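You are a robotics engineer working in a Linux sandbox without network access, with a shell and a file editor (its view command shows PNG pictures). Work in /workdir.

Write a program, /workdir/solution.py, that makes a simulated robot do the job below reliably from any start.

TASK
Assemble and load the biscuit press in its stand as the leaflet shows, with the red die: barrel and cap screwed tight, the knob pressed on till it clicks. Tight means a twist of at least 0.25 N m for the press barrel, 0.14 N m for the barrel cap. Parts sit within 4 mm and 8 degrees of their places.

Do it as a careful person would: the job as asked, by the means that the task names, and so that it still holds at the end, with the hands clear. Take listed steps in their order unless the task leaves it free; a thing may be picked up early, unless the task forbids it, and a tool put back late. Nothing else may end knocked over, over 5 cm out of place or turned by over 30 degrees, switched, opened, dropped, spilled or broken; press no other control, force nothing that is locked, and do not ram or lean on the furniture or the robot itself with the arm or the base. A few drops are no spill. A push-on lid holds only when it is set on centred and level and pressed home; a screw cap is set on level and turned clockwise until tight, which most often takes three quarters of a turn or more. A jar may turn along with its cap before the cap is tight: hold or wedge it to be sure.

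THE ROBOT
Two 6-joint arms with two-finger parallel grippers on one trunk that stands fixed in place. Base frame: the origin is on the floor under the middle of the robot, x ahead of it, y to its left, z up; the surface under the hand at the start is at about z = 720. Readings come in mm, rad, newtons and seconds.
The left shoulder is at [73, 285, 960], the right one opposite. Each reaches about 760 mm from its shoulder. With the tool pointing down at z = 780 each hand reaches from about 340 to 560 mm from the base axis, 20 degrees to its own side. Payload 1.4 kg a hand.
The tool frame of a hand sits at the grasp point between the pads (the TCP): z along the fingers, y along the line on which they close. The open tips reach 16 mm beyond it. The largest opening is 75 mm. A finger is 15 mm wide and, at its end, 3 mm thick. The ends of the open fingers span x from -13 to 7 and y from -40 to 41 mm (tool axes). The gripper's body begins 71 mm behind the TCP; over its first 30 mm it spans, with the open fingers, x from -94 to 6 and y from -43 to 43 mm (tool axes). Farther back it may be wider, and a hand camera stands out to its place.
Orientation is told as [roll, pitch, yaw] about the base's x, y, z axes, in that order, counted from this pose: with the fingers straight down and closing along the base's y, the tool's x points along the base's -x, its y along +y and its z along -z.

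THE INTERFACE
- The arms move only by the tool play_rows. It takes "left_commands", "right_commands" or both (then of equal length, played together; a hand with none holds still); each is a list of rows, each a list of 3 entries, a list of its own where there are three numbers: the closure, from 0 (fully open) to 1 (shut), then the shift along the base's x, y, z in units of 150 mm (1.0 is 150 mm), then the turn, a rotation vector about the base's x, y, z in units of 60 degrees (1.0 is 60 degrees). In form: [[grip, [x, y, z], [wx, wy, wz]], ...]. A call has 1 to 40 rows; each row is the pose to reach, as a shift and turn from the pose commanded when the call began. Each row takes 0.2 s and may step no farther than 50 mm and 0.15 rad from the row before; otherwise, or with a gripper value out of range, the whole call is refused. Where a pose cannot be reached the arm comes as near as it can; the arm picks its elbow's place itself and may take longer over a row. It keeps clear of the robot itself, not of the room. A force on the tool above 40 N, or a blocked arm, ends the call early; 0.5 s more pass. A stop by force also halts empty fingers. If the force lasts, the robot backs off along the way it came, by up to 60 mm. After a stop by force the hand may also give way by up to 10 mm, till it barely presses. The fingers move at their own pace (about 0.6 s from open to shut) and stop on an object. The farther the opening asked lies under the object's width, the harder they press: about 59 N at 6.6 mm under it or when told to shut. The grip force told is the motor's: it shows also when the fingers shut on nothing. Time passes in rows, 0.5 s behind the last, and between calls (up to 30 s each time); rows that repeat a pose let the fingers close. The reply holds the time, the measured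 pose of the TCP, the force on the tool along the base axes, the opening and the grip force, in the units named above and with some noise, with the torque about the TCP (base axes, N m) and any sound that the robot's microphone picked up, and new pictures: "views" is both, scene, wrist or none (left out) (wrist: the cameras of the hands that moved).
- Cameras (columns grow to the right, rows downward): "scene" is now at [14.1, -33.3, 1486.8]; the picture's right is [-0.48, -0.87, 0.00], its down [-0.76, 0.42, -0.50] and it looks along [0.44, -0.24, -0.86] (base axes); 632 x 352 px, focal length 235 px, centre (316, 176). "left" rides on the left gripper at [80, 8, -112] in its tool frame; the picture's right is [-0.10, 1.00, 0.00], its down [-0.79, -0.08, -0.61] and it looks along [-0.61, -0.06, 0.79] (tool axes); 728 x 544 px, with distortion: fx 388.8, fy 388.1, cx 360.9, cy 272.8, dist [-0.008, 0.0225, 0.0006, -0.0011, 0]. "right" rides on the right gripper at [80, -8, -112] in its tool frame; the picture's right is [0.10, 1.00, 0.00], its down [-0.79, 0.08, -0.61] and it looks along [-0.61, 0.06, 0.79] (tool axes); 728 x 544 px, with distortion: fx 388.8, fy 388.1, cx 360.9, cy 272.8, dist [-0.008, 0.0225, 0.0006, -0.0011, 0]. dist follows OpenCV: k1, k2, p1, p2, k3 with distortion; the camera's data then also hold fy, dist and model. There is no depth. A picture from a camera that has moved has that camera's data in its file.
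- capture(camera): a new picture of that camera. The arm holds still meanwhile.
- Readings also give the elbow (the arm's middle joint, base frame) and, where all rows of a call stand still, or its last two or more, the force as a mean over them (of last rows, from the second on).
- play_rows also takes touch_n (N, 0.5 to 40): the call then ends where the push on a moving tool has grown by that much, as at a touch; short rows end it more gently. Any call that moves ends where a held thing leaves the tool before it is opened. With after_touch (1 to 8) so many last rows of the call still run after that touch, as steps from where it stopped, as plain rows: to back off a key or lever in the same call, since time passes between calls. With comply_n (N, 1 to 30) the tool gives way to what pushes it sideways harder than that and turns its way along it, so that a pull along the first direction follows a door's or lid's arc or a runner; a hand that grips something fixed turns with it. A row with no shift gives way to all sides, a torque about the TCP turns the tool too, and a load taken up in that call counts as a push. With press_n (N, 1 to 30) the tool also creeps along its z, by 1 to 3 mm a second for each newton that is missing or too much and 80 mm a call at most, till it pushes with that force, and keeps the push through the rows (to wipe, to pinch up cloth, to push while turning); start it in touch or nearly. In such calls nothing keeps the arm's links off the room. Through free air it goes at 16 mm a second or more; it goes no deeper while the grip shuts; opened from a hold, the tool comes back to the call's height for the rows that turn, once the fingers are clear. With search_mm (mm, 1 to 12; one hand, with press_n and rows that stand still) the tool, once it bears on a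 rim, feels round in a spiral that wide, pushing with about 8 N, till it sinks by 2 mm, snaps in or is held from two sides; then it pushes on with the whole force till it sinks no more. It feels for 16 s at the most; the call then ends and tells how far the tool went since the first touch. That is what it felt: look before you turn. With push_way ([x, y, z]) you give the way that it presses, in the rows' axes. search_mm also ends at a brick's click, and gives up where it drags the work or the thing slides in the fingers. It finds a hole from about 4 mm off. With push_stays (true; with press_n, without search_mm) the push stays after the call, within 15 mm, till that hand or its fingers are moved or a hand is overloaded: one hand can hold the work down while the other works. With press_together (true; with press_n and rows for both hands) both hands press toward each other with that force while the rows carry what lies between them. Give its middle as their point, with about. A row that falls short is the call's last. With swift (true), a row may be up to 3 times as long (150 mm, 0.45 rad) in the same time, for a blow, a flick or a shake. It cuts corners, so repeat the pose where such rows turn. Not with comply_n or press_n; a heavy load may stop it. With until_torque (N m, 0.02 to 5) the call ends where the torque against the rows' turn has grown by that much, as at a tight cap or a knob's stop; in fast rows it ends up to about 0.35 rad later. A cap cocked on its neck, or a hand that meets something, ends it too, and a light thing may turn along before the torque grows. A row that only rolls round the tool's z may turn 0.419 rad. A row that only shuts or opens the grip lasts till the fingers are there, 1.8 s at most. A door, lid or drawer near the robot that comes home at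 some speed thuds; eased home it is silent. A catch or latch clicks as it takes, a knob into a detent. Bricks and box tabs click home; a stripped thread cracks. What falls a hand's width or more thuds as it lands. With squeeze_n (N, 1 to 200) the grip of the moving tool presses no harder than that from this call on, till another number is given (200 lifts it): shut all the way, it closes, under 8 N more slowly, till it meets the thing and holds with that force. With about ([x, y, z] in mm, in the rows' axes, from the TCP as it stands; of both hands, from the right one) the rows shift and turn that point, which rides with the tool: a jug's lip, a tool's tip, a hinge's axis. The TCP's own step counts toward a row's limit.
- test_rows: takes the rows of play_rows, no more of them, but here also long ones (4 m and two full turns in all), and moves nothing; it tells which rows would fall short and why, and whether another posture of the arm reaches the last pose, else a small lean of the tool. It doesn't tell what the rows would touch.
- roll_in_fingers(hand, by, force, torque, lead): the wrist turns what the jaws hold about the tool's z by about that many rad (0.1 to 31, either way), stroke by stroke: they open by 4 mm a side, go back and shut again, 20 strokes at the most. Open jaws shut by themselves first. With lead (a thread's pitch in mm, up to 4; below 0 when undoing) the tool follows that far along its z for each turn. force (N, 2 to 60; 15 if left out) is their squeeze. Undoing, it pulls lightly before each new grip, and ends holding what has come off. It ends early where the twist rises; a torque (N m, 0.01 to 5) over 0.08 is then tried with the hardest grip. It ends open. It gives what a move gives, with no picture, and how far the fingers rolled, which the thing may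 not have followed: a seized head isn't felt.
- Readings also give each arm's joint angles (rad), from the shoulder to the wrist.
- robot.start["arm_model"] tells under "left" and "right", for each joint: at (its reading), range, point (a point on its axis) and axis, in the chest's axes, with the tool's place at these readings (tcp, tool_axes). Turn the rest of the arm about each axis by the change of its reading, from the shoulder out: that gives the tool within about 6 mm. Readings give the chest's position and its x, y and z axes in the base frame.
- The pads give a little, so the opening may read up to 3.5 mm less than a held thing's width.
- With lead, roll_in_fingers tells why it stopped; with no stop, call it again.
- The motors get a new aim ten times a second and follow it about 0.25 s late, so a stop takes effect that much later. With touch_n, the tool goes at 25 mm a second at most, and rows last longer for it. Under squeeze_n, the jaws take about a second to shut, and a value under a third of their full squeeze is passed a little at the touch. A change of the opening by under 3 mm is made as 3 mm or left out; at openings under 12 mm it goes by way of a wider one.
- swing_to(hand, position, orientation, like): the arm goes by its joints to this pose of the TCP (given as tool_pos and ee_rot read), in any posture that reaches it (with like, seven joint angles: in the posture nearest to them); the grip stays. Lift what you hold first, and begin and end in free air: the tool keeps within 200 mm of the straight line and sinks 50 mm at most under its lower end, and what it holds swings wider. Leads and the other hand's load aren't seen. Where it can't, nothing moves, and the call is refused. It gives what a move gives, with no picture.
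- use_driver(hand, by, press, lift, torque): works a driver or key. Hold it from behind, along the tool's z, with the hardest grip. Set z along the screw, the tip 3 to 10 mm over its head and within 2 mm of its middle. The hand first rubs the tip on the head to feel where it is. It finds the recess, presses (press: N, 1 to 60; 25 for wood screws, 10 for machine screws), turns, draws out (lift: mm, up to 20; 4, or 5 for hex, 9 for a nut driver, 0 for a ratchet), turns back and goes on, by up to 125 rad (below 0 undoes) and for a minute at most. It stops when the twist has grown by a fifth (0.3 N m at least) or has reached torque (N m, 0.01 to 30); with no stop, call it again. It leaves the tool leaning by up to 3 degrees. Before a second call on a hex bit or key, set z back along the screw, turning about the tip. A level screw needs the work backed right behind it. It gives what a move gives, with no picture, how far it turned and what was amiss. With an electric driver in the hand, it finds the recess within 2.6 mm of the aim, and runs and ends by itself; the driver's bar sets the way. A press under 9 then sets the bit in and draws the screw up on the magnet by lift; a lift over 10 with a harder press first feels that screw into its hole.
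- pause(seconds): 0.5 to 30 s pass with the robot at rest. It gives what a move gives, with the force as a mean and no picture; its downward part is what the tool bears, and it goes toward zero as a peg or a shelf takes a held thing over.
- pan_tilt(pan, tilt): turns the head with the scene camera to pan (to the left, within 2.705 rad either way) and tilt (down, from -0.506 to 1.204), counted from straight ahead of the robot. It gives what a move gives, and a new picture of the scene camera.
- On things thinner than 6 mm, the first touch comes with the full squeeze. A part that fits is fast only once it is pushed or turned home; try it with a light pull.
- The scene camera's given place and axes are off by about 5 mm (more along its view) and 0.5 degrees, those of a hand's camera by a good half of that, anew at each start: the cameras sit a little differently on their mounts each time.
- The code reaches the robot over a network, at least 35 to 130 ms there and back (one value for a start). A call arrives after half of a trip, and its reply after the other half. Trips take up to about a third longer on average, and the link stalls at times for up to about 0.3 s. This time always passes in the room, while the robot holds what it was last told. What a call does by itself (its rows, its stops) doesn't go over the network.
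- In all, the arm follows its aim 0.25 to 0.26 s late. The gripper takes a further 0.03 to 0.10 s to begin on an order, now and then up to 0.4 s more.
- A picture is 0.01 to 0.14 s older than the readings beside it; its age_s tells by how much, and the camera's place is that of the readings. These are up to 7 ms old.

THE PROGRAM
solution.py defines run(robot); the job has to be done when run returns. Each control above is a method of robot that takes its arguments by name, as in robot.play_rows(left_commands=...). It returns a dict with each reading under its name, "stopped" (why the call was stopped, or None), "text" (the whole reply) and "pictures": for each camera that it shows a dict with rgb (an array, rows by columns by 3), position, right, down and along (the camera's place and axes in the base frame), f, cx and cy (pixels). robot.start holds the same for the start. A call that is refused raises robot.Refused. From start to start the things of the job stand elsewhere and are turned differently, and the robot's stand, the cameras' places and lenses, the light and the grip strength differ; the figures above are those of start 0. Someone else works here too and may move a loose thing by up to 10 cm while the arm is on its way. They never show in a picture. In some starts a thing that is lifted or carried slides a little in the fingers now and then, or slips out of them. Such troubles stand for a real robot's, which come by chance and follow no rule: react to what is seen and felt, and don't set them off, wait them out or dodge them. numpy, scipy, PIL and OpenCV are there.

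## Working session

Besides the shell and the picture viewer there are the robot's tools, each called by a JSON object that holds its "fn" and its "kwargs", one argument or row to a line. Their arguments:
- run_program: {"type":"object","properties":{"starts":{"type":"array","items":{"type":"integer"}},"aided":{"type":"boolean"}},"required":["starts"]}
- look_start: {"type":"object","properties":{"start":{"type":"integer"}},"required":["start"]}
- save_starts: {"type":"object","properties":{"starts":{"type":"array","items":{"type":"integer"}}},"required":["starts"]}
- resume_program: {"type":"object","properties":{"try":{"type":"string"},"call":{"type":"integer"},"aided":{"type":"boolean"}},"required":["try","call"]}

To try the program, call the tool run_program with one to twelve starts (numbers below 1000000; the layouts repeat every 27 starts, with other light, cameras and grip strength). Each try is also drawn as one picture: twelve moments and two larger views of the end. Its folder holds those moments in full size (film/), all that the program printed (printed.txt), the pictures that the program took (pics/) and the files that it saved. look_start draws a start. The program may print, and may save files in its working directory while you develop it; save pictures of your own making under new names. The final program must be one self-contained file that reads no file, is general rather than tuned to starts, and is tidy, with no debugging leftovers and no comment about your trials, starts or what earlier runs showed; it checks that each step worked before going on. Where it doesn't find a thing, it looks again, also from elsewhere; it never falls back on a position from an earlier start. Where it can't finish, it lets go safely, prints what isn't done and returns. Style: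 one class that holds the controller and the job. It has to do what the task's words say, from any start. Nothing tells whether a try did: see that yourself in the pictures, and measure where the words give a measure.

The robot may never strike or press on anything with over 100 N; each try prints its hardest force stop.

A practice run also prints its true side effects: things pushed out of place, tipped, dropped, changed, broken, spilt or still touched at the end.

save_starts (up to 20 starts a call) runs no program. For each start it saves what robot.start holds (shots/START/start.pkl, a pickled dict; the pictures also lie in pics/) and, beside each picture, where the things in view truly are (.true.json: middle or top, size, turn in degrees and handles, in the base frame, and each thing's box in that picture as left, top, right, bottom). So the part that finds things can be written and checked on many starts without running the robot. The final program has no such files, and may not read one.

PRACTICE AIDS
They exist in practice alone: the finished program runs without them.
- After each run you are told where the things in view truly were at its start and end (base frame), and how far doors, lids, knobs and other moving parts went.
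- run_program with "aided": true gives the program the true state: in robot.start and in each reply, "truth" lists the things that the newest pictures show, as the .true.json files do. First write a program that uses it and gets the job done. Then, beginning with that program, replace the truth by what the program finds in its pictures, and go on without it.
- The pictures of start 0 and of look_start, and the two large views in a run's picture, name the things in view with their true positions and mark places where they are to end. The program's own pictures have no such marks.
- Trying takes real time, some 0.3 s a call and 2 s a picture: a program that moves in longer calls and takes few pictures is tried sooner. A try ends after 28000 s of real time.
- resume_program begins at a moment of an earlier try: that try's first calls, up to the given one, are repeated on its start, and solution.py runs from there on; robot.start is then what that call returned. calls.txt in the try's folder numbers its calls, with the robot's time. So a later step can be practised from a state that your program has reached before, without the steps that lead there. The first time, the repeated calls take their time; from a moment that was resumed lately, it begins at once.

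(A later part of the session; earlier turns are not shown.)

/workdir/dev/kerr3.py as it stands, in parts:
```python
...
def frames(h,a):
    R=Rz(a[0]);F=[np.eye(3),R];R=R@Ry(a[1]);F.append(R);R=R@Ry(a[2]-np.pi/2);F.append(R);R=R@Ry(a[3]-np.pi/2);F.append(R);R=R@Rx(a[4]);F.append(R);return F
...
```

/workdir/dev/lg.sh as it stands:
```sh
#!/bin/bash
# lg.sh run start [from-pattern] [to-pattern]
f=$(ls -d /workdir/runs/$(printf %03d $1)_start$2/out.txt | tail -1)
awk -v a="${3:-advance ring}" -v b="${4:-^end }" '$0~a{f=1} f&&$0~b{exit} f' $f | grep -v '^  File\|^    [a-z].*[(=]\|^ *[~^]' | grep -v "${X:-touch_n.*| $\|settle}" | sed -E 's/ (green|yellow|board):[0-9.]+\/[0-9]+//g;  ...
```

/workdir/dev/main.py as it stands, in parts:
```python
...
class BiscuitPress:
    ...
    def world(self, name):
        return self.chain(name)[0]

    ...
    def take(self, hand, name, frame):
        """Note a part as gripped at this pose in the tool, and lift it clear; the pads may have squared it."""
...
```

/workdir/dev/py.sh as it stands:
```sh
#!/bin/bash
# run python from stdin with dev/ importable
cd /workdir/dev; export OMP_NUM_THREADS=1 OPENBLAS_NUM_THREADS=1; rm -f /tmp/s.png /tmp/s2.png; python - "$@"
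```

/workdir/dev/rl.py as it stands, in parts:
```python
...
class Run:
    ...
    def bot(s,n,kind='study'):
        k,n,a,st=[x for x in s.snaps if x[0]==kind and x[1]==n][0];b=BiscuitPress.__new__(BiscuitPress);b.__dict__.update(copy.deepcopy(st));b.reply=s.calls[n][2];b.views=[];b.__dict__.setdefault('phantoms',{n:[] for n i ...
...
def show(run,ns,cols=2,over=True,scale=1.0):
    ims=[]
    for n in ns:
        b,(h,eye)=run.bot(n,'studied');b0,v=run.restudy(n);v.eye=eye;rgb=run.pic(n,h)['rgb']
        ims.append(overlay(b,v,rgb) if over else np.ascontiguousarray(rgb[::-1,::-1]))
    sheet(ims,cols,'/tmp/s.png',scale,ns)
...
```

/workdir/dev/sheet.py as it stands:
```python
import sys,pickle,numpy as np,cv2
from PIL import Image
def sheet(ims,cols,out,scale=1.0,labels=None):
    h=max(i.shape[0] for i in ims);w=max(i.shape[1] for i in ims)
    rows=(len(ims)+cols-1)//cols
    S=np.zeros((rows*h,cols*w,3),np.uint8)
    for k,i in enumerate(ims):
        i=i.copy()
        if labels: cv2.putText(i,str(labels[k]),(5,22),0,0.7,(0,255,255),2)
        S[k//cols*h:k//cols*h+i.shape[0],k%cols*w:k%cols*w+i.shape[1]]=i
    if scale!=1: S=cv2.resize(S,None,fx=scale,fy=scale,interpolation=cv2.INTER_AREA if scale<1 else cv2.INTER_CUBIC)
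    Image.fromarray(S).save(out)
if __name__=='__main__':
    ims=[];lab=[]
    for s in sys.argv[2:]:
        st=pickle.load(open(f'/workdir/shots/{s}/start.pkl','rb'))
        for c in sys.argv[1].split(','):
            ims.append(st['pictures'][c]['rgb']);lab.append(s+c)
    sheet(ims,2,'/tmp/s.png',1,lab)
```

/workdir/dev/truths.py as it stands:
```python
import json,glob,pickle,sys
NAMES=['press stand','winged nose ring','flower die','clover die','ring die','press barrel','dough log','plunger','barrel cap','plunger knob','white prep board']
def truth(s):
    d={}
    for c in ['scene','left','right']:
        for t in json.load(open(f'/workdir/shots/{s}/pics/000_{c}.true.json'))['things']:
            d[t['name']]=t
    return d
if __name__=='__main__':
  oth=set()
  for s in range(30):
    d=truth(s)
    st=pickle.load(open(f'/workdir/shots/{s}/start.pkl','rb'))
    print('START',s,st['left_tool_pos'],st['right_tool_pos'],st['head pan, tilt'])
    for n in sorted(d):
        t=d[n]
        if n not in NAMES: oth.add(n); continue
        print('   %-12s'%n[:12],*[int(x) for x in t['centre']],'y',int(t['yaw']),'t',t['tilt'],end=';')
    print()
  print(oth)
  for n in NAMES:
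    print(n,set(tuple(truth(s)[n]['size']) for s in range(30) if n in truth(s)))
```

{"fn": "run_program", "kwargs": {
  "starts": [69,71,72,73,74,75,63,60,76],
  "aided": true
}}

```text
start 69: the program ran to its end; ended at 3107 s after 1238 calls; force stops 0; side effects: none; picture: runs/034_start69/film.png
truly, at the start (base frame, mm): press stand middle [398.0, 63.0, 744.0], turned -116.0 degrees; winged nose ring middle [356.0, 408.0, 742.0], turned 40.0 degrees; flower die middle [315.0, 240.0, 733.0], turned 8.0 degrees; dough log middle [534.0, 197.0, 765.0], turned 58.0 degrees; plunger middle [548.0, -227.0, 758.0], turned 52.0 degrees; press barrel middle [401.0, 270.0, 757.0], turned 82.0 degrees; barrel cap middle [420.0, -184.0, 739.0], turned 139.0 degrees; plunger knob middle [563.0, 29.0, 744.0], turned -32.0 degrees; sugared doughnut middle [478.0, -419.0, 888.0]; clover die middle [469.0, 420.0, 734.0], turned -91.0 degrees; ring die middle [548.0, 393.0, 734.0], turned -91.0 degrees; sugared doughnut middle [570.0, -421.0, 888.0]; white prep board middle [457.0, 155.0, 725.0], turned -91.0 degrees; cooking apple middle [421.0, -374.0, 666.0], turned -8.0 degrees; doughnut tray middle [525.0, -480.0, 878.0], turned -90.0 degrees
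truly, at the end (base frame, mm): press stand middle [391.0, 62.0, 744.0], turned -117.0 degrees; winged nose ring middle [391.0, 62.0, 758.0], turned -118.0 degrees; plunger middle [391.0, 62.0, 862.0], turned 89.0 degrees; press barrel middle [391.0, 62.0, 809.0], turned 44.0 degrees; barrel cap middle [391.0, 62.0, 857.0], turned 0.0 degrees; plunger knob middle [391.0, 62.0, 898.0], turned -89.0 degrees; sugared doughnut middle [478.0, -419.0, 888.0]; sugared doughnut middle [480.0, -538.0, 888.0]; doughnut tray middle [525.0, -480.0, 878.0], turned -90.0 degrees; clover die middle [467.0, 419.0, 734.0], turned -92.0 degrees; sugared doughnut middle [570.0, -421.0, 888.0]; sugared doughnut middle [571.0, -538.0, 888.0]; ring die middle [546.0, 392.0, 734.0], turned -92.0 degrees; cooking apple middle [421.0, -374.0, 666.0], turned -8.0 degrees; white prep board middle [455.0, 155.0, 725.0], turned -92.0 degrees; cooking apple middle [429.0, -467.0, 666.0], turned -29.0 degrees
truly, parts that move: cooking apple basket slides from 0 (shut) to 250 (open) mm: 0 at the start, 0 to 0 on the way, 0 at the end; pasta roller crank turns from 0 (shut) to 360 (open) degrees: -0 at the start, -0 to -0 on the way, -0 at the end

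start 71: the program ran to its end; ended at 1440 s after 640 calls; force stops 0; side effects: none; picture: runs/034_start71/film.png
truly, at the start (base frame, mm): press stand middle [502.0, 87.0, 744.0], turned -72.0 degrees; winged nose ring middle [367.0, 84.0, 742.0], turned 6.0 degrees; flower die middle [371.0, 255.0, 734.0], turned -93.0 degrees; dough log middle [693.0, 56.0, 740.0], turned -91.0 degrees; plunger middle [503.0, -277.0, 763.0], turned 12.0 degrees; press barrel middle [474.0, 318.0, 757.0], turned -1.0 degrees; barrel cap middle [382.0, -93.0, 739.0], turned 96.0 degrees; plunger knob middle [620.0, -112.0, 744.0], turned 38.0 degrees; white prep board middle [504.0, -17.0, 725.0], turned -89.0 degrees; clover die middle [505.0, 248.0, 734.0], turned -89.0 degrees; ring die middle [585.0, 225.0, 734.0], turned -89.0 degrees
truly, at the end (base frame, mm): press stand middle [503.0, 87.0, 744.0], turned -72.0 degrees; winged nose ring middle [503.0, 86.0, 758.0], turned 107.0 degrees; plunger middle [502.0, 86.0, 862.0], turned 128.0 degrees; press barrel middle [503.0, 86.0, 809.0], turned -93.0 degrees; barrel cap middle [503.0, 86.0, 857.0], turned -120.0 degrees; plunger knob middle [502.0, 86.0, 898.0], turned 75.0 degrees; sugared doughnut middle [528.0, -569.0, 888.0]; clover die middle [505.0, 248.0, 734.0], turned -89.0 degrees; sugared doughnut middle [620.0, -571.0, 888.0]; doughnut tray middle [575.0, -630.0, 878.0], turned -90.0 degrees; cooking apple middle [471.0, -524.0, 666.0], turned -8.0 degrees; sugared doughnut middle [530.0, -688.0, 888.0]; ring die middle [585.0, 224.0, 734.0], turned -89.0 degrees
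truly, parts that move: pasta roller crank turns from 0 (shut) to 360 (open) degrees: -0 at the start, -0 to -0 on the way, -0 at the end; cooking apple basket slides from 0 (shut) to 250 (open) mm: 0 at the start, 0 to 0 on the way, 0 at the end

start 72: the program ran to its end; ended at 1219 s after 529 calls; force stops 0; side effects: none; picture: runs/034_start72/film.png
truly, at the start (base frame, mm): press stand middle [477.0, -75.0, 744.0], turned -120.0 degrees; winged nose ring middle [412.0, 346.0, 742.0], turned -166.0 degrees; flower die middle [372.0, 216.0, 734.0], turned 43.0 degrees; dough log middle [466.0, -291.0, 765.0], turned -77.0 degrees; plunger middle [539.0, -341.0, 763.0], turned -82.0 degrees; press barrel middle [483.0, 97.0, 757.0], turned 173.0 degrees; barrel cap middle [364.0, 132.0, 739.0], turned 94.0 degrees; plunger knob middle [357.0, -251.0, 744.0], turned 128.0 degrees; clover die middle [479.0, 266.0, 734.0], turned -91.0 degrees; white prep board middle [468.0, 2.0, 725.0], turned -91.0 degrees; ring die middle [559.0, 240.0, 734.0], turned -91.0 degrees
truly, at the end (base frame, mm): press stand middle [478.0, -75.0, 744.0], turned -120.0 degrees; winged nose ring middle [478.0, -75.0, 758.0], turned 59.0 degrees; plunger middle [478.0, -75.0, 862.0], turned -59.0 degrees; press barrel middle [478.0, -75.0, 809.0], turned -135.0 degrees; barrel cap middle [478.0, -75.0, 857.0], turned -108.0 degrees; plunger knob middle [478.0, -75.0, 898.0], turned 122.0 degrees; clover die middle [479.0, 266.0, 734.0], turned -91.0 degrees; sugared doughnut middle [570.0, -571.0, 888.0]; doughnut tray middle [525.0, -630.0, 878.0], turned -90.0 degrees; sugared doughnut middle [480.0, -688.0, 888.0]; cooking apple middle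 [421.0, -524.0, 666.0], turned -8.0 degrees; ring die middle [559.0, 240.0, 734.0], turned -91.0 degrees; cooking apple middle [429.0, -617.0, 666.0], turned -29.0 degrees; cooking apple middle [535.0, -517.0, 666.0], turned 2.0 degrees
truly, parts that move: pasta roller crank turns from 0 (shut) to 360 (open) degrees: -0 at the start, -0 to -0 on the way, -0 at the end; cooking apple basket slides from 0 (shut) to 250 (open) mm: 0 at the start, 0 to 0 on the way, 0 at the end

start 73: the program ran to its end; ended at 1160 s after 521 calls; force stops 0; side effects: none; picture: runs/034_start73/film.png
truly, at the start (base frame, mm): press stand middle [481.0, 103.0, 744.0], turned -125.0 degrees; winged nose ring middle [424.0, 355.0, 742.0], turned 177.0 degrees; flower die middle [446.0, 254.0, 734.0], turned -75.0 degrees; dough log middle [505.0, -30.0, 765.0], turned -156.0 degrees; plunger middle [715.0, -251.0, 758.0], turned -158.0 degrees; press barrel middle [679.0, 93.0, 757.0], turned -34.0 degrees; barrel cap middle [546.0, -160.0, 739.0], turned -169.0 degrees; plunger knob middle [440.0, -196.0, 744.0], turned 19.0 degrees; sugared doughnut middle [578.0, -519.0, 888.0]; sugared doughnut middle [580.0, -638.0, 888.0]; clover die middle [541.0, 300.0, 734.0], turned -88.0 degrees; white prep board middle [546.0, 35.0, 725.0], turned -88.0 degrees; doughnut tray middle [625.0, -580.0, 878.0], turned -90.0 degrees; cooking apple middle [521.0, -474.0, 666.0], turned -8.0 degrees; sugared doughnut middle [670.0, -521.0, 888.0]; cooking apple middle [529.0, -567.0, 666.0], turned -29.0 degrees
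truly, at the end (base frame, mm): press stand middle [481.0, 103.0, 744.0], turned -126.0 degrees; winged nose ring middle [482.0, 103.0, 758.0], turned -126.0 degrees; plunger middle [482.0, 104.0, 862.0], turned -122.0 degrees; press barrel middle [482.0, 103.0, 809.0], turned -113.0 degrees; barrel cap middle [482.0, 103.0, 857.0], turned 13.0 degrees; plunger knob middle [482.0, 104.0, 898.0], turned -7.0 degrees; sugared doughnut middle [578.0, -519.0, 888.0]; clover die middle [541.0, 300.0, 734.0], turned -88.0 degrees; sugared doughnut middle [580.0, -638.0, 888.0]; doughnut tray middle [625.0, -580.0, 878.0], turned -90.0 degrees; cooking apple middle [521.0, -474.0, 666.0], turned -8.0 degrees; sugared doughnut middle [670.0, -521.0, 888.0]
truly, parts that move: pasta roller crank turns from 0 (shut) to 360 (open) degrees: -0 at the start, -0 to -0 on the way, -0 at the end; cooking apple basket slides from 0 (shut) to 250 (open) mm: 0 at the start, 0 to 0 on the way, 0 at the end

start 74: the program ran to its end; ended at 1199 s after 536 calls; force stops 0; side effects: none; picture: runs/034_start74/film.png
truly, at the start (base frame, mm): press stand middle [554.0, -127.0, 744.0], turned 71.0 degrees; winged nose ring middle [414.0, -7.0, 742.0], turned 112.0 degrees; flower die middle [384.0, 217.0, 733.0], turned 38.0 degrees; dough log middle [601.0, -256.0, 765.0], turned -116.0 degrees; plunger middle [421.0, -191.0, 763.0], turned -107.0 degrees; press barrel middle [631.0, 33.0, 757.0], turned -109.0 degrees; barrel cap middle [525.0, -268.0, 739.0], turned 161.0 degrees; plunger knob middle [514.0, -364.0, 744.0], turned 36.0 degrees; white prep board middle [526.0, -106.0, 725.0], turned -91.0 degrees; clover die middle [533.0, 159.0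, 734.0], turned -91.0 degrees; ring die middle [613.0, 133.0, 734.0], turned -91.0 degrees
truly, at the end (base frame, mm): press stand middle [555.0, -127.0, 744.0], turned 70.0 degrees; winged nose ring middle [555.0, -127.0, 758.0], turned 70.0 degrees; plunger middle [554.0, -127.0, 862.0], turned -59.0 degrees; press barrel middle [555.0, -127.0, 809.0], turned -69.0 degrees; barrel cap middle [555.0, -127.0, 857.0], turned 44.0 degrees; plunger knob middle [554.0, -127.0, 898.0], turned 108.0 degrees; sugared doughnut middle [528.0, -669.0, 888.0]; clover die middle [533.0, 159.0, 734.0], turned -91.0 degrees
truly, parts that move: pasta roller crank turns from 0 (shut) to 360 (open) degrees: -0 at the start, -0 to -0 on the way, -0 at the end; cooking apple basket slides from 0 (shut) to 250 (open) mm: 0 at the start, 0 to 0 on the way, 0 at the end

start 75: the program ran to its end; ended at 1631 s after 746 calls; force stops 0; side effects: none; picture: runs/034_start75/film.png
truly, at the start (base frame, mm): press stand middle [541.0, 60.0, 744.0], turned -139.0 degrees; winged nose ring middle [250.0, 112.0, 742.0], turned -29.0 degrees; flower die middle [335.0, 18.0, 734.0], turned -120.0 degrees; dough log middle [400.0, 102.0, 765.0], turned 86.0 degrees; plunger middle [587.0, -73.0, 763.0], turned -147.0 degrees; press barrel middle [394.0, -42.0, 757.0], turned 167.0 degrees; barrel cap middle [430.0, 205.0, 739.0], turned -156.0 degrees; plunger knob middle [666.0, -182.0, 744.0], turned -145.0 degrees; ring die middle [309.0, 296.0, 734.0], turned -45.0 degrees; clover die middle [234.0, 257.0, 734.0], turned -45.0 degrees; white prep board middle [417.0, 65.0, 725.0], turned -45.0 degrees; biscuit press leaflet middle [629.0, 416.0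, 1006.0], turned -44.0 degrees; green prep board middle [467.0, 113.0, 590.0], turned -45.0 degrees
truly, at the end (base frame, mm): press stand middle [541.0, 59.0, 744.0], turned -140.0 degrees; winged nose ring middle [541.0, 59.0, 758.0], turned 40.0 degrees; plunger middle [542.0, 59.0, 862.0], turned -143.0 degrees; press barrel middle [541.0, 59.0, 809.0], turned 59.0 degrees; barrel cap middle [541.0, 59.0, 857.0], turned -49.0 degrees; plunger knob middle [542.0, 59.0, 898.0], turned -124.0 degrees; ring die middle [309.0, 296.0, 734.0], turned -45.0 degrees; clover die middle [234.0, 257.0, 734.0], turned -45.0 degrees; biscuit press leaflet middle [629.0, 416.0, 1006.0], turned -44.0 degrees; white prep board middle [417.0, 65.0, 725.0], turned -45.0 degrees
truly, parts that move: pasta roller crank turns from 0 (shut) to 360 (open) degrees: -0 at the start, -0 to -0 on the way, -0 at the end; cooking apple basket slides from 0 (shut) to 250 (open) mm: 0 at the start, 0 to 0 on the way, 0 at the end

start 63: the program ran to its end; ended at 1267 s after 557 calls; force stops 0; side effects: none; picture: runs/034_start63/film.png
truly, at the start (base frame, mm): press stand middle [284.0, -99.0, 744.0], turned -75.0 degrees; winged nose ring middle [456.0, 29.0, 742.0], turned -168.0 degrees; flower die middle [269.0, 323.0, 734.0], turned 71.0 degrees; dough log middle [476.0, -225.0, 765.0], turned -14.0 degrees; plunger middle [504.0, -114.0, 763.0], turned -14.0 degrees; press barrel middle [489.0, 165.0, 757.0], turned 150.0 degrees; barrel cap middle [316.0, -304.0, 739.0], turned 4.0 degrees; plunger knob middle [402.0, -292.0, 744.0], turned 53.0 degrees; white prep board middle [371.0, 12.0, 725.0], turned -91.0 degrees; pasta roller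 crank middle [703.0, -245.0, 928.0], turned to -0.0 degrees (shut 0.0, open 360.0); clover die middle [380.0, 277.0, 734.0], turned -91.0 degrees; ring die middle [460.0, 251.0, 734.0], turned -91.0 degrees; cooking apple middle [435.0, -517.0, 666.0], turned 2.0 degrees; cooking apple middle [321.0, -524.0, 666.0], turned -8.0 degrees; doughnut tray middle [425.0, -630.0, 878.0], turned -90.0 degrees
truly, at the end (base frame, mm): press stand middle [284.0, -99.0, 744.0], turned -76.0 degrees; winged nose ring middle [283.0, -99.0, 758.0], turned 104.0 degrees; plunger middle [283.0, -99.0, 862.0], turned 36.0 degrees; press barrel middle [284.0, -99.0, 809.0], turned -41.0 degrees; barrel cap middle [284.0, -99.0, 857.0], turned -158.0 degrees; plunger knob middle [283.0, -99.0, 898.0], turned 106.0 degrees; sugared doughnut middle [378.0, -569.0, 888.0]; sugared doughnut middle [470.0, -571.0, 888.0]; clover die middle [380.0, 277.0, 734.0], turned -91.0 degrees; doughnut tray middle [425.0, -630.0, 878.0], turned -90.0 degrees; ring die middle [460.0, 251.0, 734.0], turned -91.0 degrees; sugared doughnut middle [380.0, -688.0, 888.0]; cooking apple middle [321.0, -524.0, 666.0], turned -8.0 degrees; sugared doughnut middle [471.0, -688.0, 888.0]; cooking apple middle [435.0, -517.0, 666.0], turned 2.0 degrees; cooking apple middle [329.0, -617.0, 666.0], turned -29.0 degrees
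truly, parts that move: pasta roller crank turns from 0 (shut) to 360 (open) degrees: -0 at the start, -0 to -0 on the way, -0 at the end; cooking apple basket slides from 0 (shut) to 250 (open) mm: 0 at the start, 0 to 0 on the way, 0 at the end; pasta roller front roll turns from 0 (shut) to 360 (open) degrees: 0 at the start, 0 to 0 on the way, 0 at the end; pasta roller back roll turns from 0 (shut) to 360 (open) degrees: -0 at the start, -0 to -0 on the way, -0 at the end

start 60: the program ran to its end; ended at 1328 s after 588 calls; force stops 0; side effects: none; picture: runs/034_start60/film.png
truly, at the start (base frame, mm): press stand middle [637.0, -131.0, 744.0], turned -167.0 degrees; winged nose ring middle [434.0, -101.0, 742.0], turned -38.0 degrees; flower die middle [374.0, 193.0, 734.0], turned 148.0 degrees; dough log middle [636.0, -259.0, 765.0], turned 38.0 degrees; plunger middle [525.0, -258.0, 763.0], turned 72.0 degrees; press barrel middle [487.0, 2.0, 757.0], turned -27.0 degrees; barrel cap middle [393.0, 76.0, 739.0], turned 103.0 degrees; plunger knob middle [402.0, -249.0, 744.0], turned -171.0 degrees; white prep board middle [512.0, 51.0, 725.0], turned -92.0 degrees; cooking apple middle [471.0, -474.0, 666.0], turned -8.0 degrees; doughnut tray middle [575.0, -580.0, 878.0], turned -90.0 degrees; cooking apple middle [585.0, -467.0, 666.0], turned 2.0 degrees; clover die middle [527.0, 316.0, 734.0], turned -92.0 degrees
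truly, at the end (base frame, mm): press stand middle [639.0, -131.0, 744.0], turned -168.0 degrees; winged nose ring middle [639.0, -131.0, 758.0], turned 11.0 degrees; plunger middle [639.0, -131.0, 862.0], turned 138.0 degrees; press barrel middle [639.0, -131.0, 809.0], turned 98.0 degrees; barrel cap middle [639.0, -131.0, 857.0], turned -140.0 degrees; plunger knob middle [639.0, -131.0, 898.0], turned -132.0 degrees; sugared doughnut middle [528.0, -519.0, 888.0]; clover die middle [528.0, 316.0, 734.0], turned -92.0 degrees; doughnut tray middle [575.0, -580.0, 878.0], turned -90.0 degrees; sugared doughnut middle [620.0, -521.0, 888.0]; cooking apple middle [471.0, -474.0, 666.0], turned -8.0 degrees; ring die middle [607.0, 288.0, 734.0], turned -92.0 degrees; cooking apple middle [479.0, -567.0, 666.0], turned -29.0 degrees; sugared doughnut middle [621.0, -638.0, 888.0]
truly, parts that move: pasta roller crank turns from 0 (shut) to 360 (open) degrees: -0 at the start, -0 to -0 on the way, -0 at the end; pasta roller front roll turns from 0 (shut) to 360 (open) degrees: 0 at the start, 0 to 0 on the way, 0 at the end; cooking apple basket slides from 0 (shut) to 250 (open) mm: 0 at the start, 0 to 0 on the way, 0 at the end; pasta roller back roll turns from 0 (shut) to 360 (open) degrees: -0 at the start, -0 to -0 on the way, -0 at the end

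start 76: the program ran to its end; ended at 1289 s after 533 calls; force stops 0; side effects: press knob on the floor; picture: runs/034_start76/film.png
truly, at the start (base frame, mm): press stand middle [501.0, 74.0, 744.0], turned 120.0 degrees; winged nose ring middle [306.0, 123.0, 742.0], turned 126.0 degrees; flower die middle [363.0, 32.0, 734.0], turned 167.0 degrees; dough log middle [438.0, -51.0, 765.0], turned -60.0 degrees; plunger middle [549.0, -164.0, 763.0], turned -26.0 degrees; press barrel middle [590.0, -26.0, 757.0], turned 126.0 degrees; barrel cap middle [636.0, 149.0, 739.0], turned 132.0 degrees; plunger knob middle [754.0, -128.0, 744.0], turned -98.0 degrees; clover die middle [319.0, 283.0, 734.0], turned -47.0 degrees; white prep board middle [497.0, 87.0, 725.0], turned -47.0 degrees; ring die middle [394.0, 320.0, 734.0], turned -47.0 degrees; green prep board middle [537.0, 113.0, 590.0], turned -45.0 degrees
truly, at the end (base frame, mm): press stand middle [501.0, 74.0, 744.0], turned 119.0 degrees; winged nose ring middle [501.0, 74.0, 758.0], turned 119.0 degrees; plunger middle [501.0, 74.0, 877.0], turned 15.0 degrees; press barrel middle [501.0, 74.0, 809.0], turned -144.0 degrees; barrel cap middle [501.0, 74.0, 857.0], turned -96.0 degrees; clover die middle [319.0, 283.0, 734.0], turned -47.0 degrees; ring die middle [394.0, 320.0, 734.0], turned -47.0 degrees; biscuit press leaflet middle [665.0, 429.0, 1006.0], turned -47.0 degrees; white prep board middle [497.0, 87.0, 725.0], turned -47.0 degrees
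truly, parts that move: pasta roller crank turns from 0 (shut) to 360 (open) degrees: -0 at the start, -0 to -0 on the way, -0 at the end; cooking apple basket slides from 0 (shut) to 250 (open) mm: 0 at the start, 0 to 0 on the way, 0 at the end
Not done: fitting the knob (the knob was not found).
```

```bash
cd /workdir
W=220 dev/lg.sh 34 76 "pick knob" | head -40; for s in 69 75 71; do echo == $s; grep -E "STOP|enter.*False|recover|locate|set_down|click_on|tighten.*False|Trace" runs/034_start$s/out.txt | cut -c1-150 | head -70; done
```

```text
#469 t1126 pick knob R{hand=right cost=17.20 spots=([382.1  77.7 730. ]<0,[340.  120.5 730. ]<0,[297.8 163.2 730. ]<0,[361.6 183.9 730. ]<0)}
   #472 look right knob:0.71/2
   #474 look right knob:0.69/1
   #476 look right knob:0.66/1
   #478 right 1 {'squeeze_n': 60} F [-2.2, -1.1, 0.1] M [0.04, -0.03, 0.0] w 34.8 56.2 | 
   #481 look right knob:0.84/5
#481 t1165 set_down right knob ([382.1  77.7 730. ]<0,[340.  120.5 730. ]<0,[297.8 163.2 730. ]<0,[361.6 183.9 730. ]<0)
   #482 right 40 {} F [-1.0, 0.3, 0.8] M [0.01, 0.01, 0.05] w 0.0 42.7 | heard: thud, thud STOP row 7 (right hand): the held thing left the tool
   #482 STOP STOP row 7 (right hand): the held thing left the tool | follow < travel < set_down < fetch < advance < advance < persist < run < body < run < _run_code < _run_module_as_main
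#482 t1168 recover STOP row 7 (right hand): the held thing left the tool
#485 t1173 advance knob
#485 t1173 locate knob
   #488 look right stand:0.88/0
   #490 look right
#490 t1182 find knob 2 views 0.55 -> False 1.5s
   #493 look left stand:0.57/2 cap:0.94/2 barrel:0.63/0 ring:0.62/0 plunger:0.74/0
   #495 look left stand:0.63/3 cap:0.96/1 barrel:0.63/4 ring:0.56/0
   #497 look left stand:0.98/0
   #500 look right stand:0.68/2 cap:0.82/1 barrel:0.67/3 ring:0.70/5
   #502 look right stand:0.75/0 cap:0.42/0 barrel:0.80/2 ring:0.69/6 plunger:0.88/0
   #504 look right stand:0.72/1
#504 t1209 find knob 8 views 0.45 -> False 5.6s
   #507 look left stand:0.51/2 cap:0.76/1 barrel:0.71/1 ring:0.65/0 !plunger:0.33/0
   #509 look left stand:0.58/7 cap:0.75/0 barrel:0.59/2 ring:0.72/0 plunger:0.51/0
   #511 look left stand:0.88/2
   #514 look right stand:0.78/1 cap:0.47/1 barrel:0.83/1 ring:0.75/5 plunger:0.90/1
   #516 look right stand:0.74/2 cap:0.89/1 barrel:0.78/0 ring:0.74/5 plunger:0.92/0
   #518 look right stand:0.93/1 cap:0.89/1 barrel:0.56/0 ring:0.62/0
#518 t1240 find knob 14 views 0.40 -> False 6.5s
   #521 look left stand:0.49/2 cap:0.66/1 barrel:0.58/1 ring:0.65/1 plunger:0.42/0
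   #523 look left stand:0.45/3 cap:0.42/0 barrel:0.56/1 ring:0.59/0 plunger:0.43/0
   #525 look left !stand:0.30/5 barrel:0.57/1 ring:0.69/0
   #528 look right stand:0.88/1 cap:0.92/1 barrel:0.84/1 ring:0.74/2 plunger:0.66/0
   #530 look right stand:0.91/1 cap:0.66/1 barrel:0.73/0 ring:0.77/4
   #532 look right
#532 t1277 find knob 20 views 0.33 -> False 8.2s
#532 t1277 withdraw
== 69
#232 t589 enter left barrel 2.88 24.30 -> False 671.1s
#233 t590 set_down left barrel
#254 t657 locate barrel
#260 t676 locate barrel
#400 t1043 enter left barrel 0.52 24.30 -> False 877.9s
#401 t1044 set_down left barrel
#542 t1400 enter left barrel 4.45 24.30 -> False 916.6s
#543 t1402 set_down left barrel
#682 t1746 enter left barrel 4.45 24.30 -> False 785.9s
#683 t1747 set_down left barrel
#824 t2102 enter left barrel 2.62 24.30 -> False 645.3s
#825 t2103 set_down left barrel
#985 t2491 locate plunger
#1233 t3098 click_on left -> True 78.8s
== 75
#86 t211 locate barrel
#445 t1054 tighten left cap -> False 46.8s
   #661 STOP stopped in row 6 (right hand): the arm was blocked; the commanded pose is now the measured one | bear < bear < click_on < send_home < ins
#662 t1473 click_on right -> False 68.4s
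#667 t1485 set_down right knob
#676 t1500 locate plunger
#741 t1622 click_on left -> True 71.5s
== 71
#37 t99 set_down left barrel ([ 542.9 -114.5  756.8]<90)
   #222 STOP stopped in row 4 (left hand): the held thing left the tool; the commanded pose is now the measured one | follow < lift < take < pick < fe
#222 t547 recover stopped in row 4 (left hand): the held thing left the tool; the commanded pose is now the measured one
#225 t552 locate dough
#231 t562 locate dough
   #260 STOP stopped in row 4 (right hand): the held thing left the tool; the commanded pose is now the measured one | follow < lift < take < pick < f
#260 t643 recover stopped in row 4 (right hand): the held thing left the tool; the commanded pose is now the measured one
#263 t648 locate dough
#297 t729 set_down left dough ([417.7  10.2 730. ]<0,[507.8 -79.6 730. ]<0,[417.3 220.2 730. ]<0,[ 477.9 -139.6  730. ]<0)
#482 t1166 tighten left cap -> False 31.7s
#516 t1211 tighten left cap -> False 39.0s
#582 t1331 locate knob
#635 t1430 click_on right -> True 53.2s
```

```bash
cd /workdir; X=settle W=200 dev/lg.sh 34 69 "insert left ring|insert right ring" "set_down left barrel" | head -75; echo ...; awk '/#825 t2103/{f=1} f&&/screw barrel/{exit} f' runs/034_start69/out.txt | cut -c1-200 | head -50
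```

```text
#38 t108 insert left ring
   #41 look left stand:0.58/3 knob:0.89/0 cap:1.00/0 ring:0.75/0
   #43 look left stand:0.56/1 knob:0.88/0 ring:0.74/0
#45 t128 enter left ring 0.00 28 -> True 4.8s
   #47 rub ring x1 22.5 -> 15.6 (20.0) st[398 63 744 y-116 t0] ri[398 63 758 y-117 t0]
#50 t139 check_seat left ring 16 0.00
   #51 look left stand:0.58/1 knob:0.85/1 cap:0.86/0 ring:0.74/2
#51 t140 advance ring
   in_place ring True xy [ 0.  -0.7] h 15.5 lean 0.3 st[398 63 744 y-116 t0] ri[398 63 758 y-117 t0]
#51 t140 advance die
#51 t140 plan die -> R{hand=left cost=2.69 spots=()} 0.3s
#51 t140 pick die R{hand=left cost=2.69 spots=()}
   #53 look left stand:0.47/2 die:0.89/1 knob:0.83/1 dough:1.00/0 barrel:0.67/11 ring:0.67/2
   #55 look left stand:0.49/1 die:0.87/7 knob:0.83/0 barrel:0.59/1 ring:0.71/0
   #57 look left stand:0.58/1 die:0.78/8 knob:0.76/2 barrel:0.72/0 ring:0.78/0
   #59 left 1 {'squeeze_n': 20} F [-0.8, 0.0, 0.5] M [-0.01, -0.02, 0.0] w 47.0 15.9 | 
   #62 look left stand:0.40/2 die:0.78/3 knob:0.86/2 barrel:0.55/2 ring:0.73/1
#62 t161 advance die
#62 t161 insert left die
   #64 look left stand:0.60/3 die:0.80/9 knob:0.78/0 dough:0.45/0 ring:0.74/0
   #66 look left stand:0.62/3 die:0.92/2 knob:0.78/0 ring:0.63/1
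   #73 look left stand:0.58/1 die:0.94/1 knob:0.76/0 ring:0.75/1
   #81 rub die x3 23.8 -> 23.9 (23.1) st[398 63 744 y-116 t0] di[394 60 776 y-62 t3]
   #83 look left stand:0.58/4 die:0.92/0 knob:0.81/0 ring:0.69/0
   #90 look left stand:0.58/2 die:0.91/0 knob:0.79/0 ring:0.76/0
#95 t244 enter left die 3.93 24.30 -> True 97.4s
#99 t249 check_seat left die 5 3.93
   #100 look left stand:0.65/1 die:0.37/7 dough:0.91/0 ring:0.62/1
#100 t250 advance die
   in_place die True xy [1.  1.3] h 5.0 lean 0.4 st[398 63 744 y-116 t0] di[398 66 763 y-62 t33]
#100 t250 advance barrel
#100 t250 plan barrel -> R{hand=left cost=3.94 spots=()} 0.3s
#100 t250 pick barrel R{hand=left cost=3.94 spots=()}
   #102 look left dough:0.69/6 barrel:0.66/7
   #104 look left dough:0.69/0 barrel:0.71/4
   #106 look left barrel:0.52/4
   #108 left 1 {'squeeze_n': 60} F [1.1, 0.1, -0.2] M [0.03, -0.01, 0.0] w 53.5 54.0 | 
   #111 look left barrel:0.61/2
#111 t271 advance barrel
#111 t271 insert left barrel
   #114 look left stand:0.52/2 die:0.41/1 knob:0.80/1 dough:0.95/2 barrel:0.71/0 ring:0.67/4
   #117 look left stand:0.51/1 knob:0.86/1 dough:0.93/1 barrel:0.72/0 ring:0.62/1
   #121 look left stand:0.59/1 !die:0.04/0 knob:0.87/1 dough:0.93/0 barrel:0.71/0 ring:0.55/0
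   #126 rub barrel x3 25.3 -> 23.0 (22.1) st[398 63 744 y-116 t0] ba[399 65 820 y-134 t1]
   #128 look left stand:0.56/1 !die:0.10/0 knob:0.89/0 dough:0.89/0 barrel:0.77/0 ring:0.60/2
   #133 look left stand:0.63/1 !die:0.10/0 knob:0.85/0 dough:0.93/0 barrel:0.72/0 ring:0.52/1
   #141 rub barrel x3 25.1 -> 24.5 (22.1) st[398 63 744 y-116 t0] ba[399 63 822 y-134 t2]
   #143 look left stand:0.54/0 !die:0.10/0 knob:0.86/1 dough:0.93/0 barrel:0.76/1 ring:0.57/2
   #150 look left stand:0.56/1 !die:0.03/0 knob:0.83/1 dough:0.95/0 barrel:0.74/0 ring:0.60/1
   #156 rub barrel x3 25.0 -> 25.0 (22.1) st[398 63 744 y-116 t0] ba[399 64 822 y-134 t1]
   #158 look left stand:0.52/1 !die:0.14/0 knob:0.89/1 dough:0.88/0 barrel:0.71/1 ring:0.60/1
   #165 look left stand:0.52/0 knob:0.87/1 dough:0.91/0 barrel:0.73/0 ring:0.63/1
   #173 rub barrel x3 24.6 -> 25.4 (22.1) st[397 63 744 y-116 t0] ba[398 63 822 y-133 t1]
   #175 look left stand:0.50/1 knob:0.92/1 dough:0.93/0 barrel:0.73/0 ring:0.68/1
   #182 look left stand:0.58/1 !die:0.03/0 knob:0.87/2 dough:0.97/0 barrel:0.75/0 ring:0.55/1
   #190 rub barrel x3 24.9 -> 24.0 (22.1) st[397 63 744 y-116 t0] ba[399 62 821 y-134 t2]
   #192 look left stand:0.57/0 knob:0.93/2 dough:0.95/0 barrel:0.71/0 ring:0.66/1
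   #199 look left stand:0.57/0 knob:0.92/1 dough:0.91/0 barrel:0.76/0 ring:0.62/1
   #207 rub barrel x3 24.5 -> 24.9 (22.1) st[397 63 744 y-116 t0] ba[397 63 822 y-134 t2]
   #209 look left stand:0.48/0 knob:0.89/1 dough:0.93/0 barrel:0.74/0 ring:0.58/1
   #216 look left stand:0.51/0 knob:0.82/1 dough:0.94/0 barrel:0.76/0 ring:0.65/2
   #223 rub barrel x3 26.6 -> 26.4 (22.1) st[397 63 744 y-116 t0] ba[396 62 824 y-134 t2]
   #225 look left stand:0.54/2 knob:0.90/2 dough:0.90/0 barrel:0.81/0 ring:0.63/2
   #232 look left stand:0.50/2 knob:0.91/1 dough:0.96/0 barrel:0.74/0 ring:0.70/2
#232 t589 enter left barrel 2.88 24.30 -> False 671.1s
...
#825 t2103 set_down left barrel
   #827 look left stand:0.52/1 board:0.42/4 cap:0.79/8 barrel:0.79/1 ring:0.79/16
   #835 look left stand:0.40/6 board:0.36/0 cap:0.43/17 barrel:0.80/0 !ring:0.15/1
#835 t2126 advance barrel
#835 t2126 plan barrel -> R{hand=left cost=1.41 spots=()} 0.4s
#835 t2126 pick barrel R{hand=left cost=1.41 spots=()}
   #837 look left board:0.89/5 cap:0.78/8 barrel:0.60/6 plunger:0.41/3
   #839 look left board:0.94/0 cap:0.67/5 barrel:0.65/5 plunger:0.53/7
   #841 look left board:0.96/1 cap:0.60/2 barrel:0.66/7 plunger:0.42/4
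   #845 left 1 {'squeeze_n': 60} F [0.9, -0.1, 0.3] M [0.03, 0.02, 0.01] w 53.5 54.2 | 
   #848 look left board:0.93/2 cap:0.89/1 barrel:0.77/2 plunger:0.51/3
#848 t2150 advance barrel
#848 t2150 insert left barrel
   #850 look left stand:0.68/13 board:0.45/15 !die:0.30/0 dough:0.67/0 cap:0.74/3 barrel:0.78/0 ring:0.80/5
   #852 look left stand:0.68/19 board:0.61/22 dough:0.68/1 cap:0.77/1 barrel:0.78/0 ring:0.79/5
#857 t2171 enter left barrel 2.09 24.30 -> True 15.3s
#861 t2176 check_seat left barrel 20.50 2.09
   #862 look left stand:0.68/9 board:0.87/6 dough:0.91/5 cap:0.84/0 barrel:0.69/3 ring:0.82/0 plunger:0.59/1
#862 t2177 advance barrel
   in_place barrel True xy [-0.4  0.4] h 20.6 lean 0.5 st[391 62 744 y-116 t0] ba[391 62 816 y-145 t0]
```

```bash
cd /workdir/dev; cat t_peck.py; ./py.sh <<'E'
from rl import *
np.set_printoptions(precision=2,suppress=True,linewidth=220)
r=Run(34,76)
for n in (476,478,479,480,481,482):
    c=r.calls[n]; print(n,c[0],c[2]['t'],c[2]['right_tool_pos'],c[2]['right_gripper_width'],[(x['centre'],x['tilt']) for x in c[2].get('truth',[]) if x['name']=='plunger knob'])
print(np.array([[*x[1],*x[2]] for x in r.calls[482][1]['right_commands'][:9]])*[150,150,150,60,60,60])
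b,_=r.bot(481,'studied'); print(b.frames['knob'], inv(b.world('board'))@b.world('knob'))
show(r,[476,481],2,True,0.9)
E
```

```text
from rl import *
import re
TN={'stand':'press stand','ring':'winged nose ring','die':'flower die','barrel':'press barrel','dough':'dough log','plunger':'plunger','cap':'barrel cap','knob':'plunger knob'}
def pecks(run,start,name,which=0):
    r=Run(run,start);L=open(r.d+'/out.txt').read().split('\n');spans=[]
    for l in L:
        m=re.match(r'#(\d+) t\d+ insert (\w+) '+name,l)
        if m: a=int(m[1]);h=m[2]
        m=re.match(r'#(\d+) t\d+ enter \w+ '+name+r' \S+ \S+ -> (\w+)',l)
        if m: spans.append((a,int(m[1]),h,m[2]))
    a,z,h,ok=spans[which];out=[]
    for n in range(a,z+1):
        if r.calls[n][1].get('views')=='wrist':
            b,_=r.bot(n,'studied');T={t['name']:t for t in r.calls[n][2]['truth']};Td={t['name']:t for t in r.calls[n-2][2]['truth']}
            S=b.world('stand');c=lambda k:(b.world(k)@pose(MODELS[k].centre))[:3,3]
            if TN[name] not in T or TN['stand'] not in T: continue
            bel=(c(name)-S[:3,3]);tr=np.array(T[TN[name]]['centre'])-T[TN['stand']]['centre']
            yb=(bearing(inv(S)@b.world(name))/DEG+90)%180-90;yt=(T[TN[name]]['yaw']-T[TN['stand']]['yaw']+90)%180-90
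            dn=np.array(Td[TN[name]]['centre'])-T[TN['stand']]['centre'] if TN[name] in Td else np.zeros(3)
            out.append(np.r_[((tr-bel)@S[:3,:3])[:2],yt-yb,(dn@S[:3,:3])[:2],dn[2]+744,(Td[TN[name]]['yaw']-T[TN['stand']]['yaw']+90)%180-90,Td[TN[name]]['tilt']])
    out=np.array(out);v=(c(name)-b.world((h,'camera'))[:3,3])@S[:3,:3]
    print(run,start,h,ok,'sight',(v/norm(v)).round(2),'tool',(b.world(h)[:3,2]@S[:3,:3]).round(2),'n',len(out),'bias xy,yaw',out[2:,:3].mean(0).round(1) if len(out)>2 else out[:,:3].mean(0).round(1),'| down xy z yaw tilt',out[2:,3:].mean(0).round(1) if len(out)>2 else '', 'sd',out[2:,3:].std(0).round(1) if len(out)>2 else '')
    return r,out
476 play_rows 1157.7 [745.0, -131.1, 760.3] 59.3 [([754.0, -128.0, 744.0], 0)]
478 play_rows 1161.8 [746.1, -131.2, 760.9] 34.8 [([754.0, -127.0, 745.0], 0)]
479 pause 1162.9 [746.1, -131.2, 760.9] 34.8 [([754.0, -127.0, 745.0], 0)]
480 play_rows 1164.4 [744.1, -131.9, 782.9] 34.8 [([752.0, -128.0, 766.0], 1)]
481 play_rows 1165.2 [744.0, -132.0, 782.6] 34.8 [([752.0, -128.0, 766.0], 1)]
482 play_rows 1168.2 [751.5, -130.8, 835.6] 0.0 [([916.0, -336.0, 26.0], 171)]
[[ 0.19  0.04  1.19  0.01 -0.06 -0.  ]
 [ 0.74  0.16  4.7   0.05 -0.22 -0.  ]
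 [ 1.6   0.35 10.43  0.1  -0.49 -0.  ]
 [ 2.69  0.58 18.28  0.18 -0.85 -0.  ]
 [ 3.93  0.85 28.15  0.28 -1.31 -0.  ]
 [ 5.22  1.12 39.95  0.4  -1.86 -0.  ]
 [ 6.43  1.39 53.57  0.54 -2.49 -0.  ]
 [ 7.46  1.61 68.93  0.69 -3.2  -0.  ]
 [ 8.18  1.76 85.9   0.86 -3.98 -0.  ]]
[[-0.27 -0.41 -0.87 19.64]
 [-0.77  0.64 -0.06  0.91]
 [ 0.58  0.65 -0.49 22.22]
 [ 0.    0.    0.    1.  ]] [[  0.93  -0.36   0.02 331.01]
 [  0.36   0.93   0.05  36.55]
 [ -0.04  -0.04   1.    21.18]
 [  0.     0.     0.     1.  ]]
```

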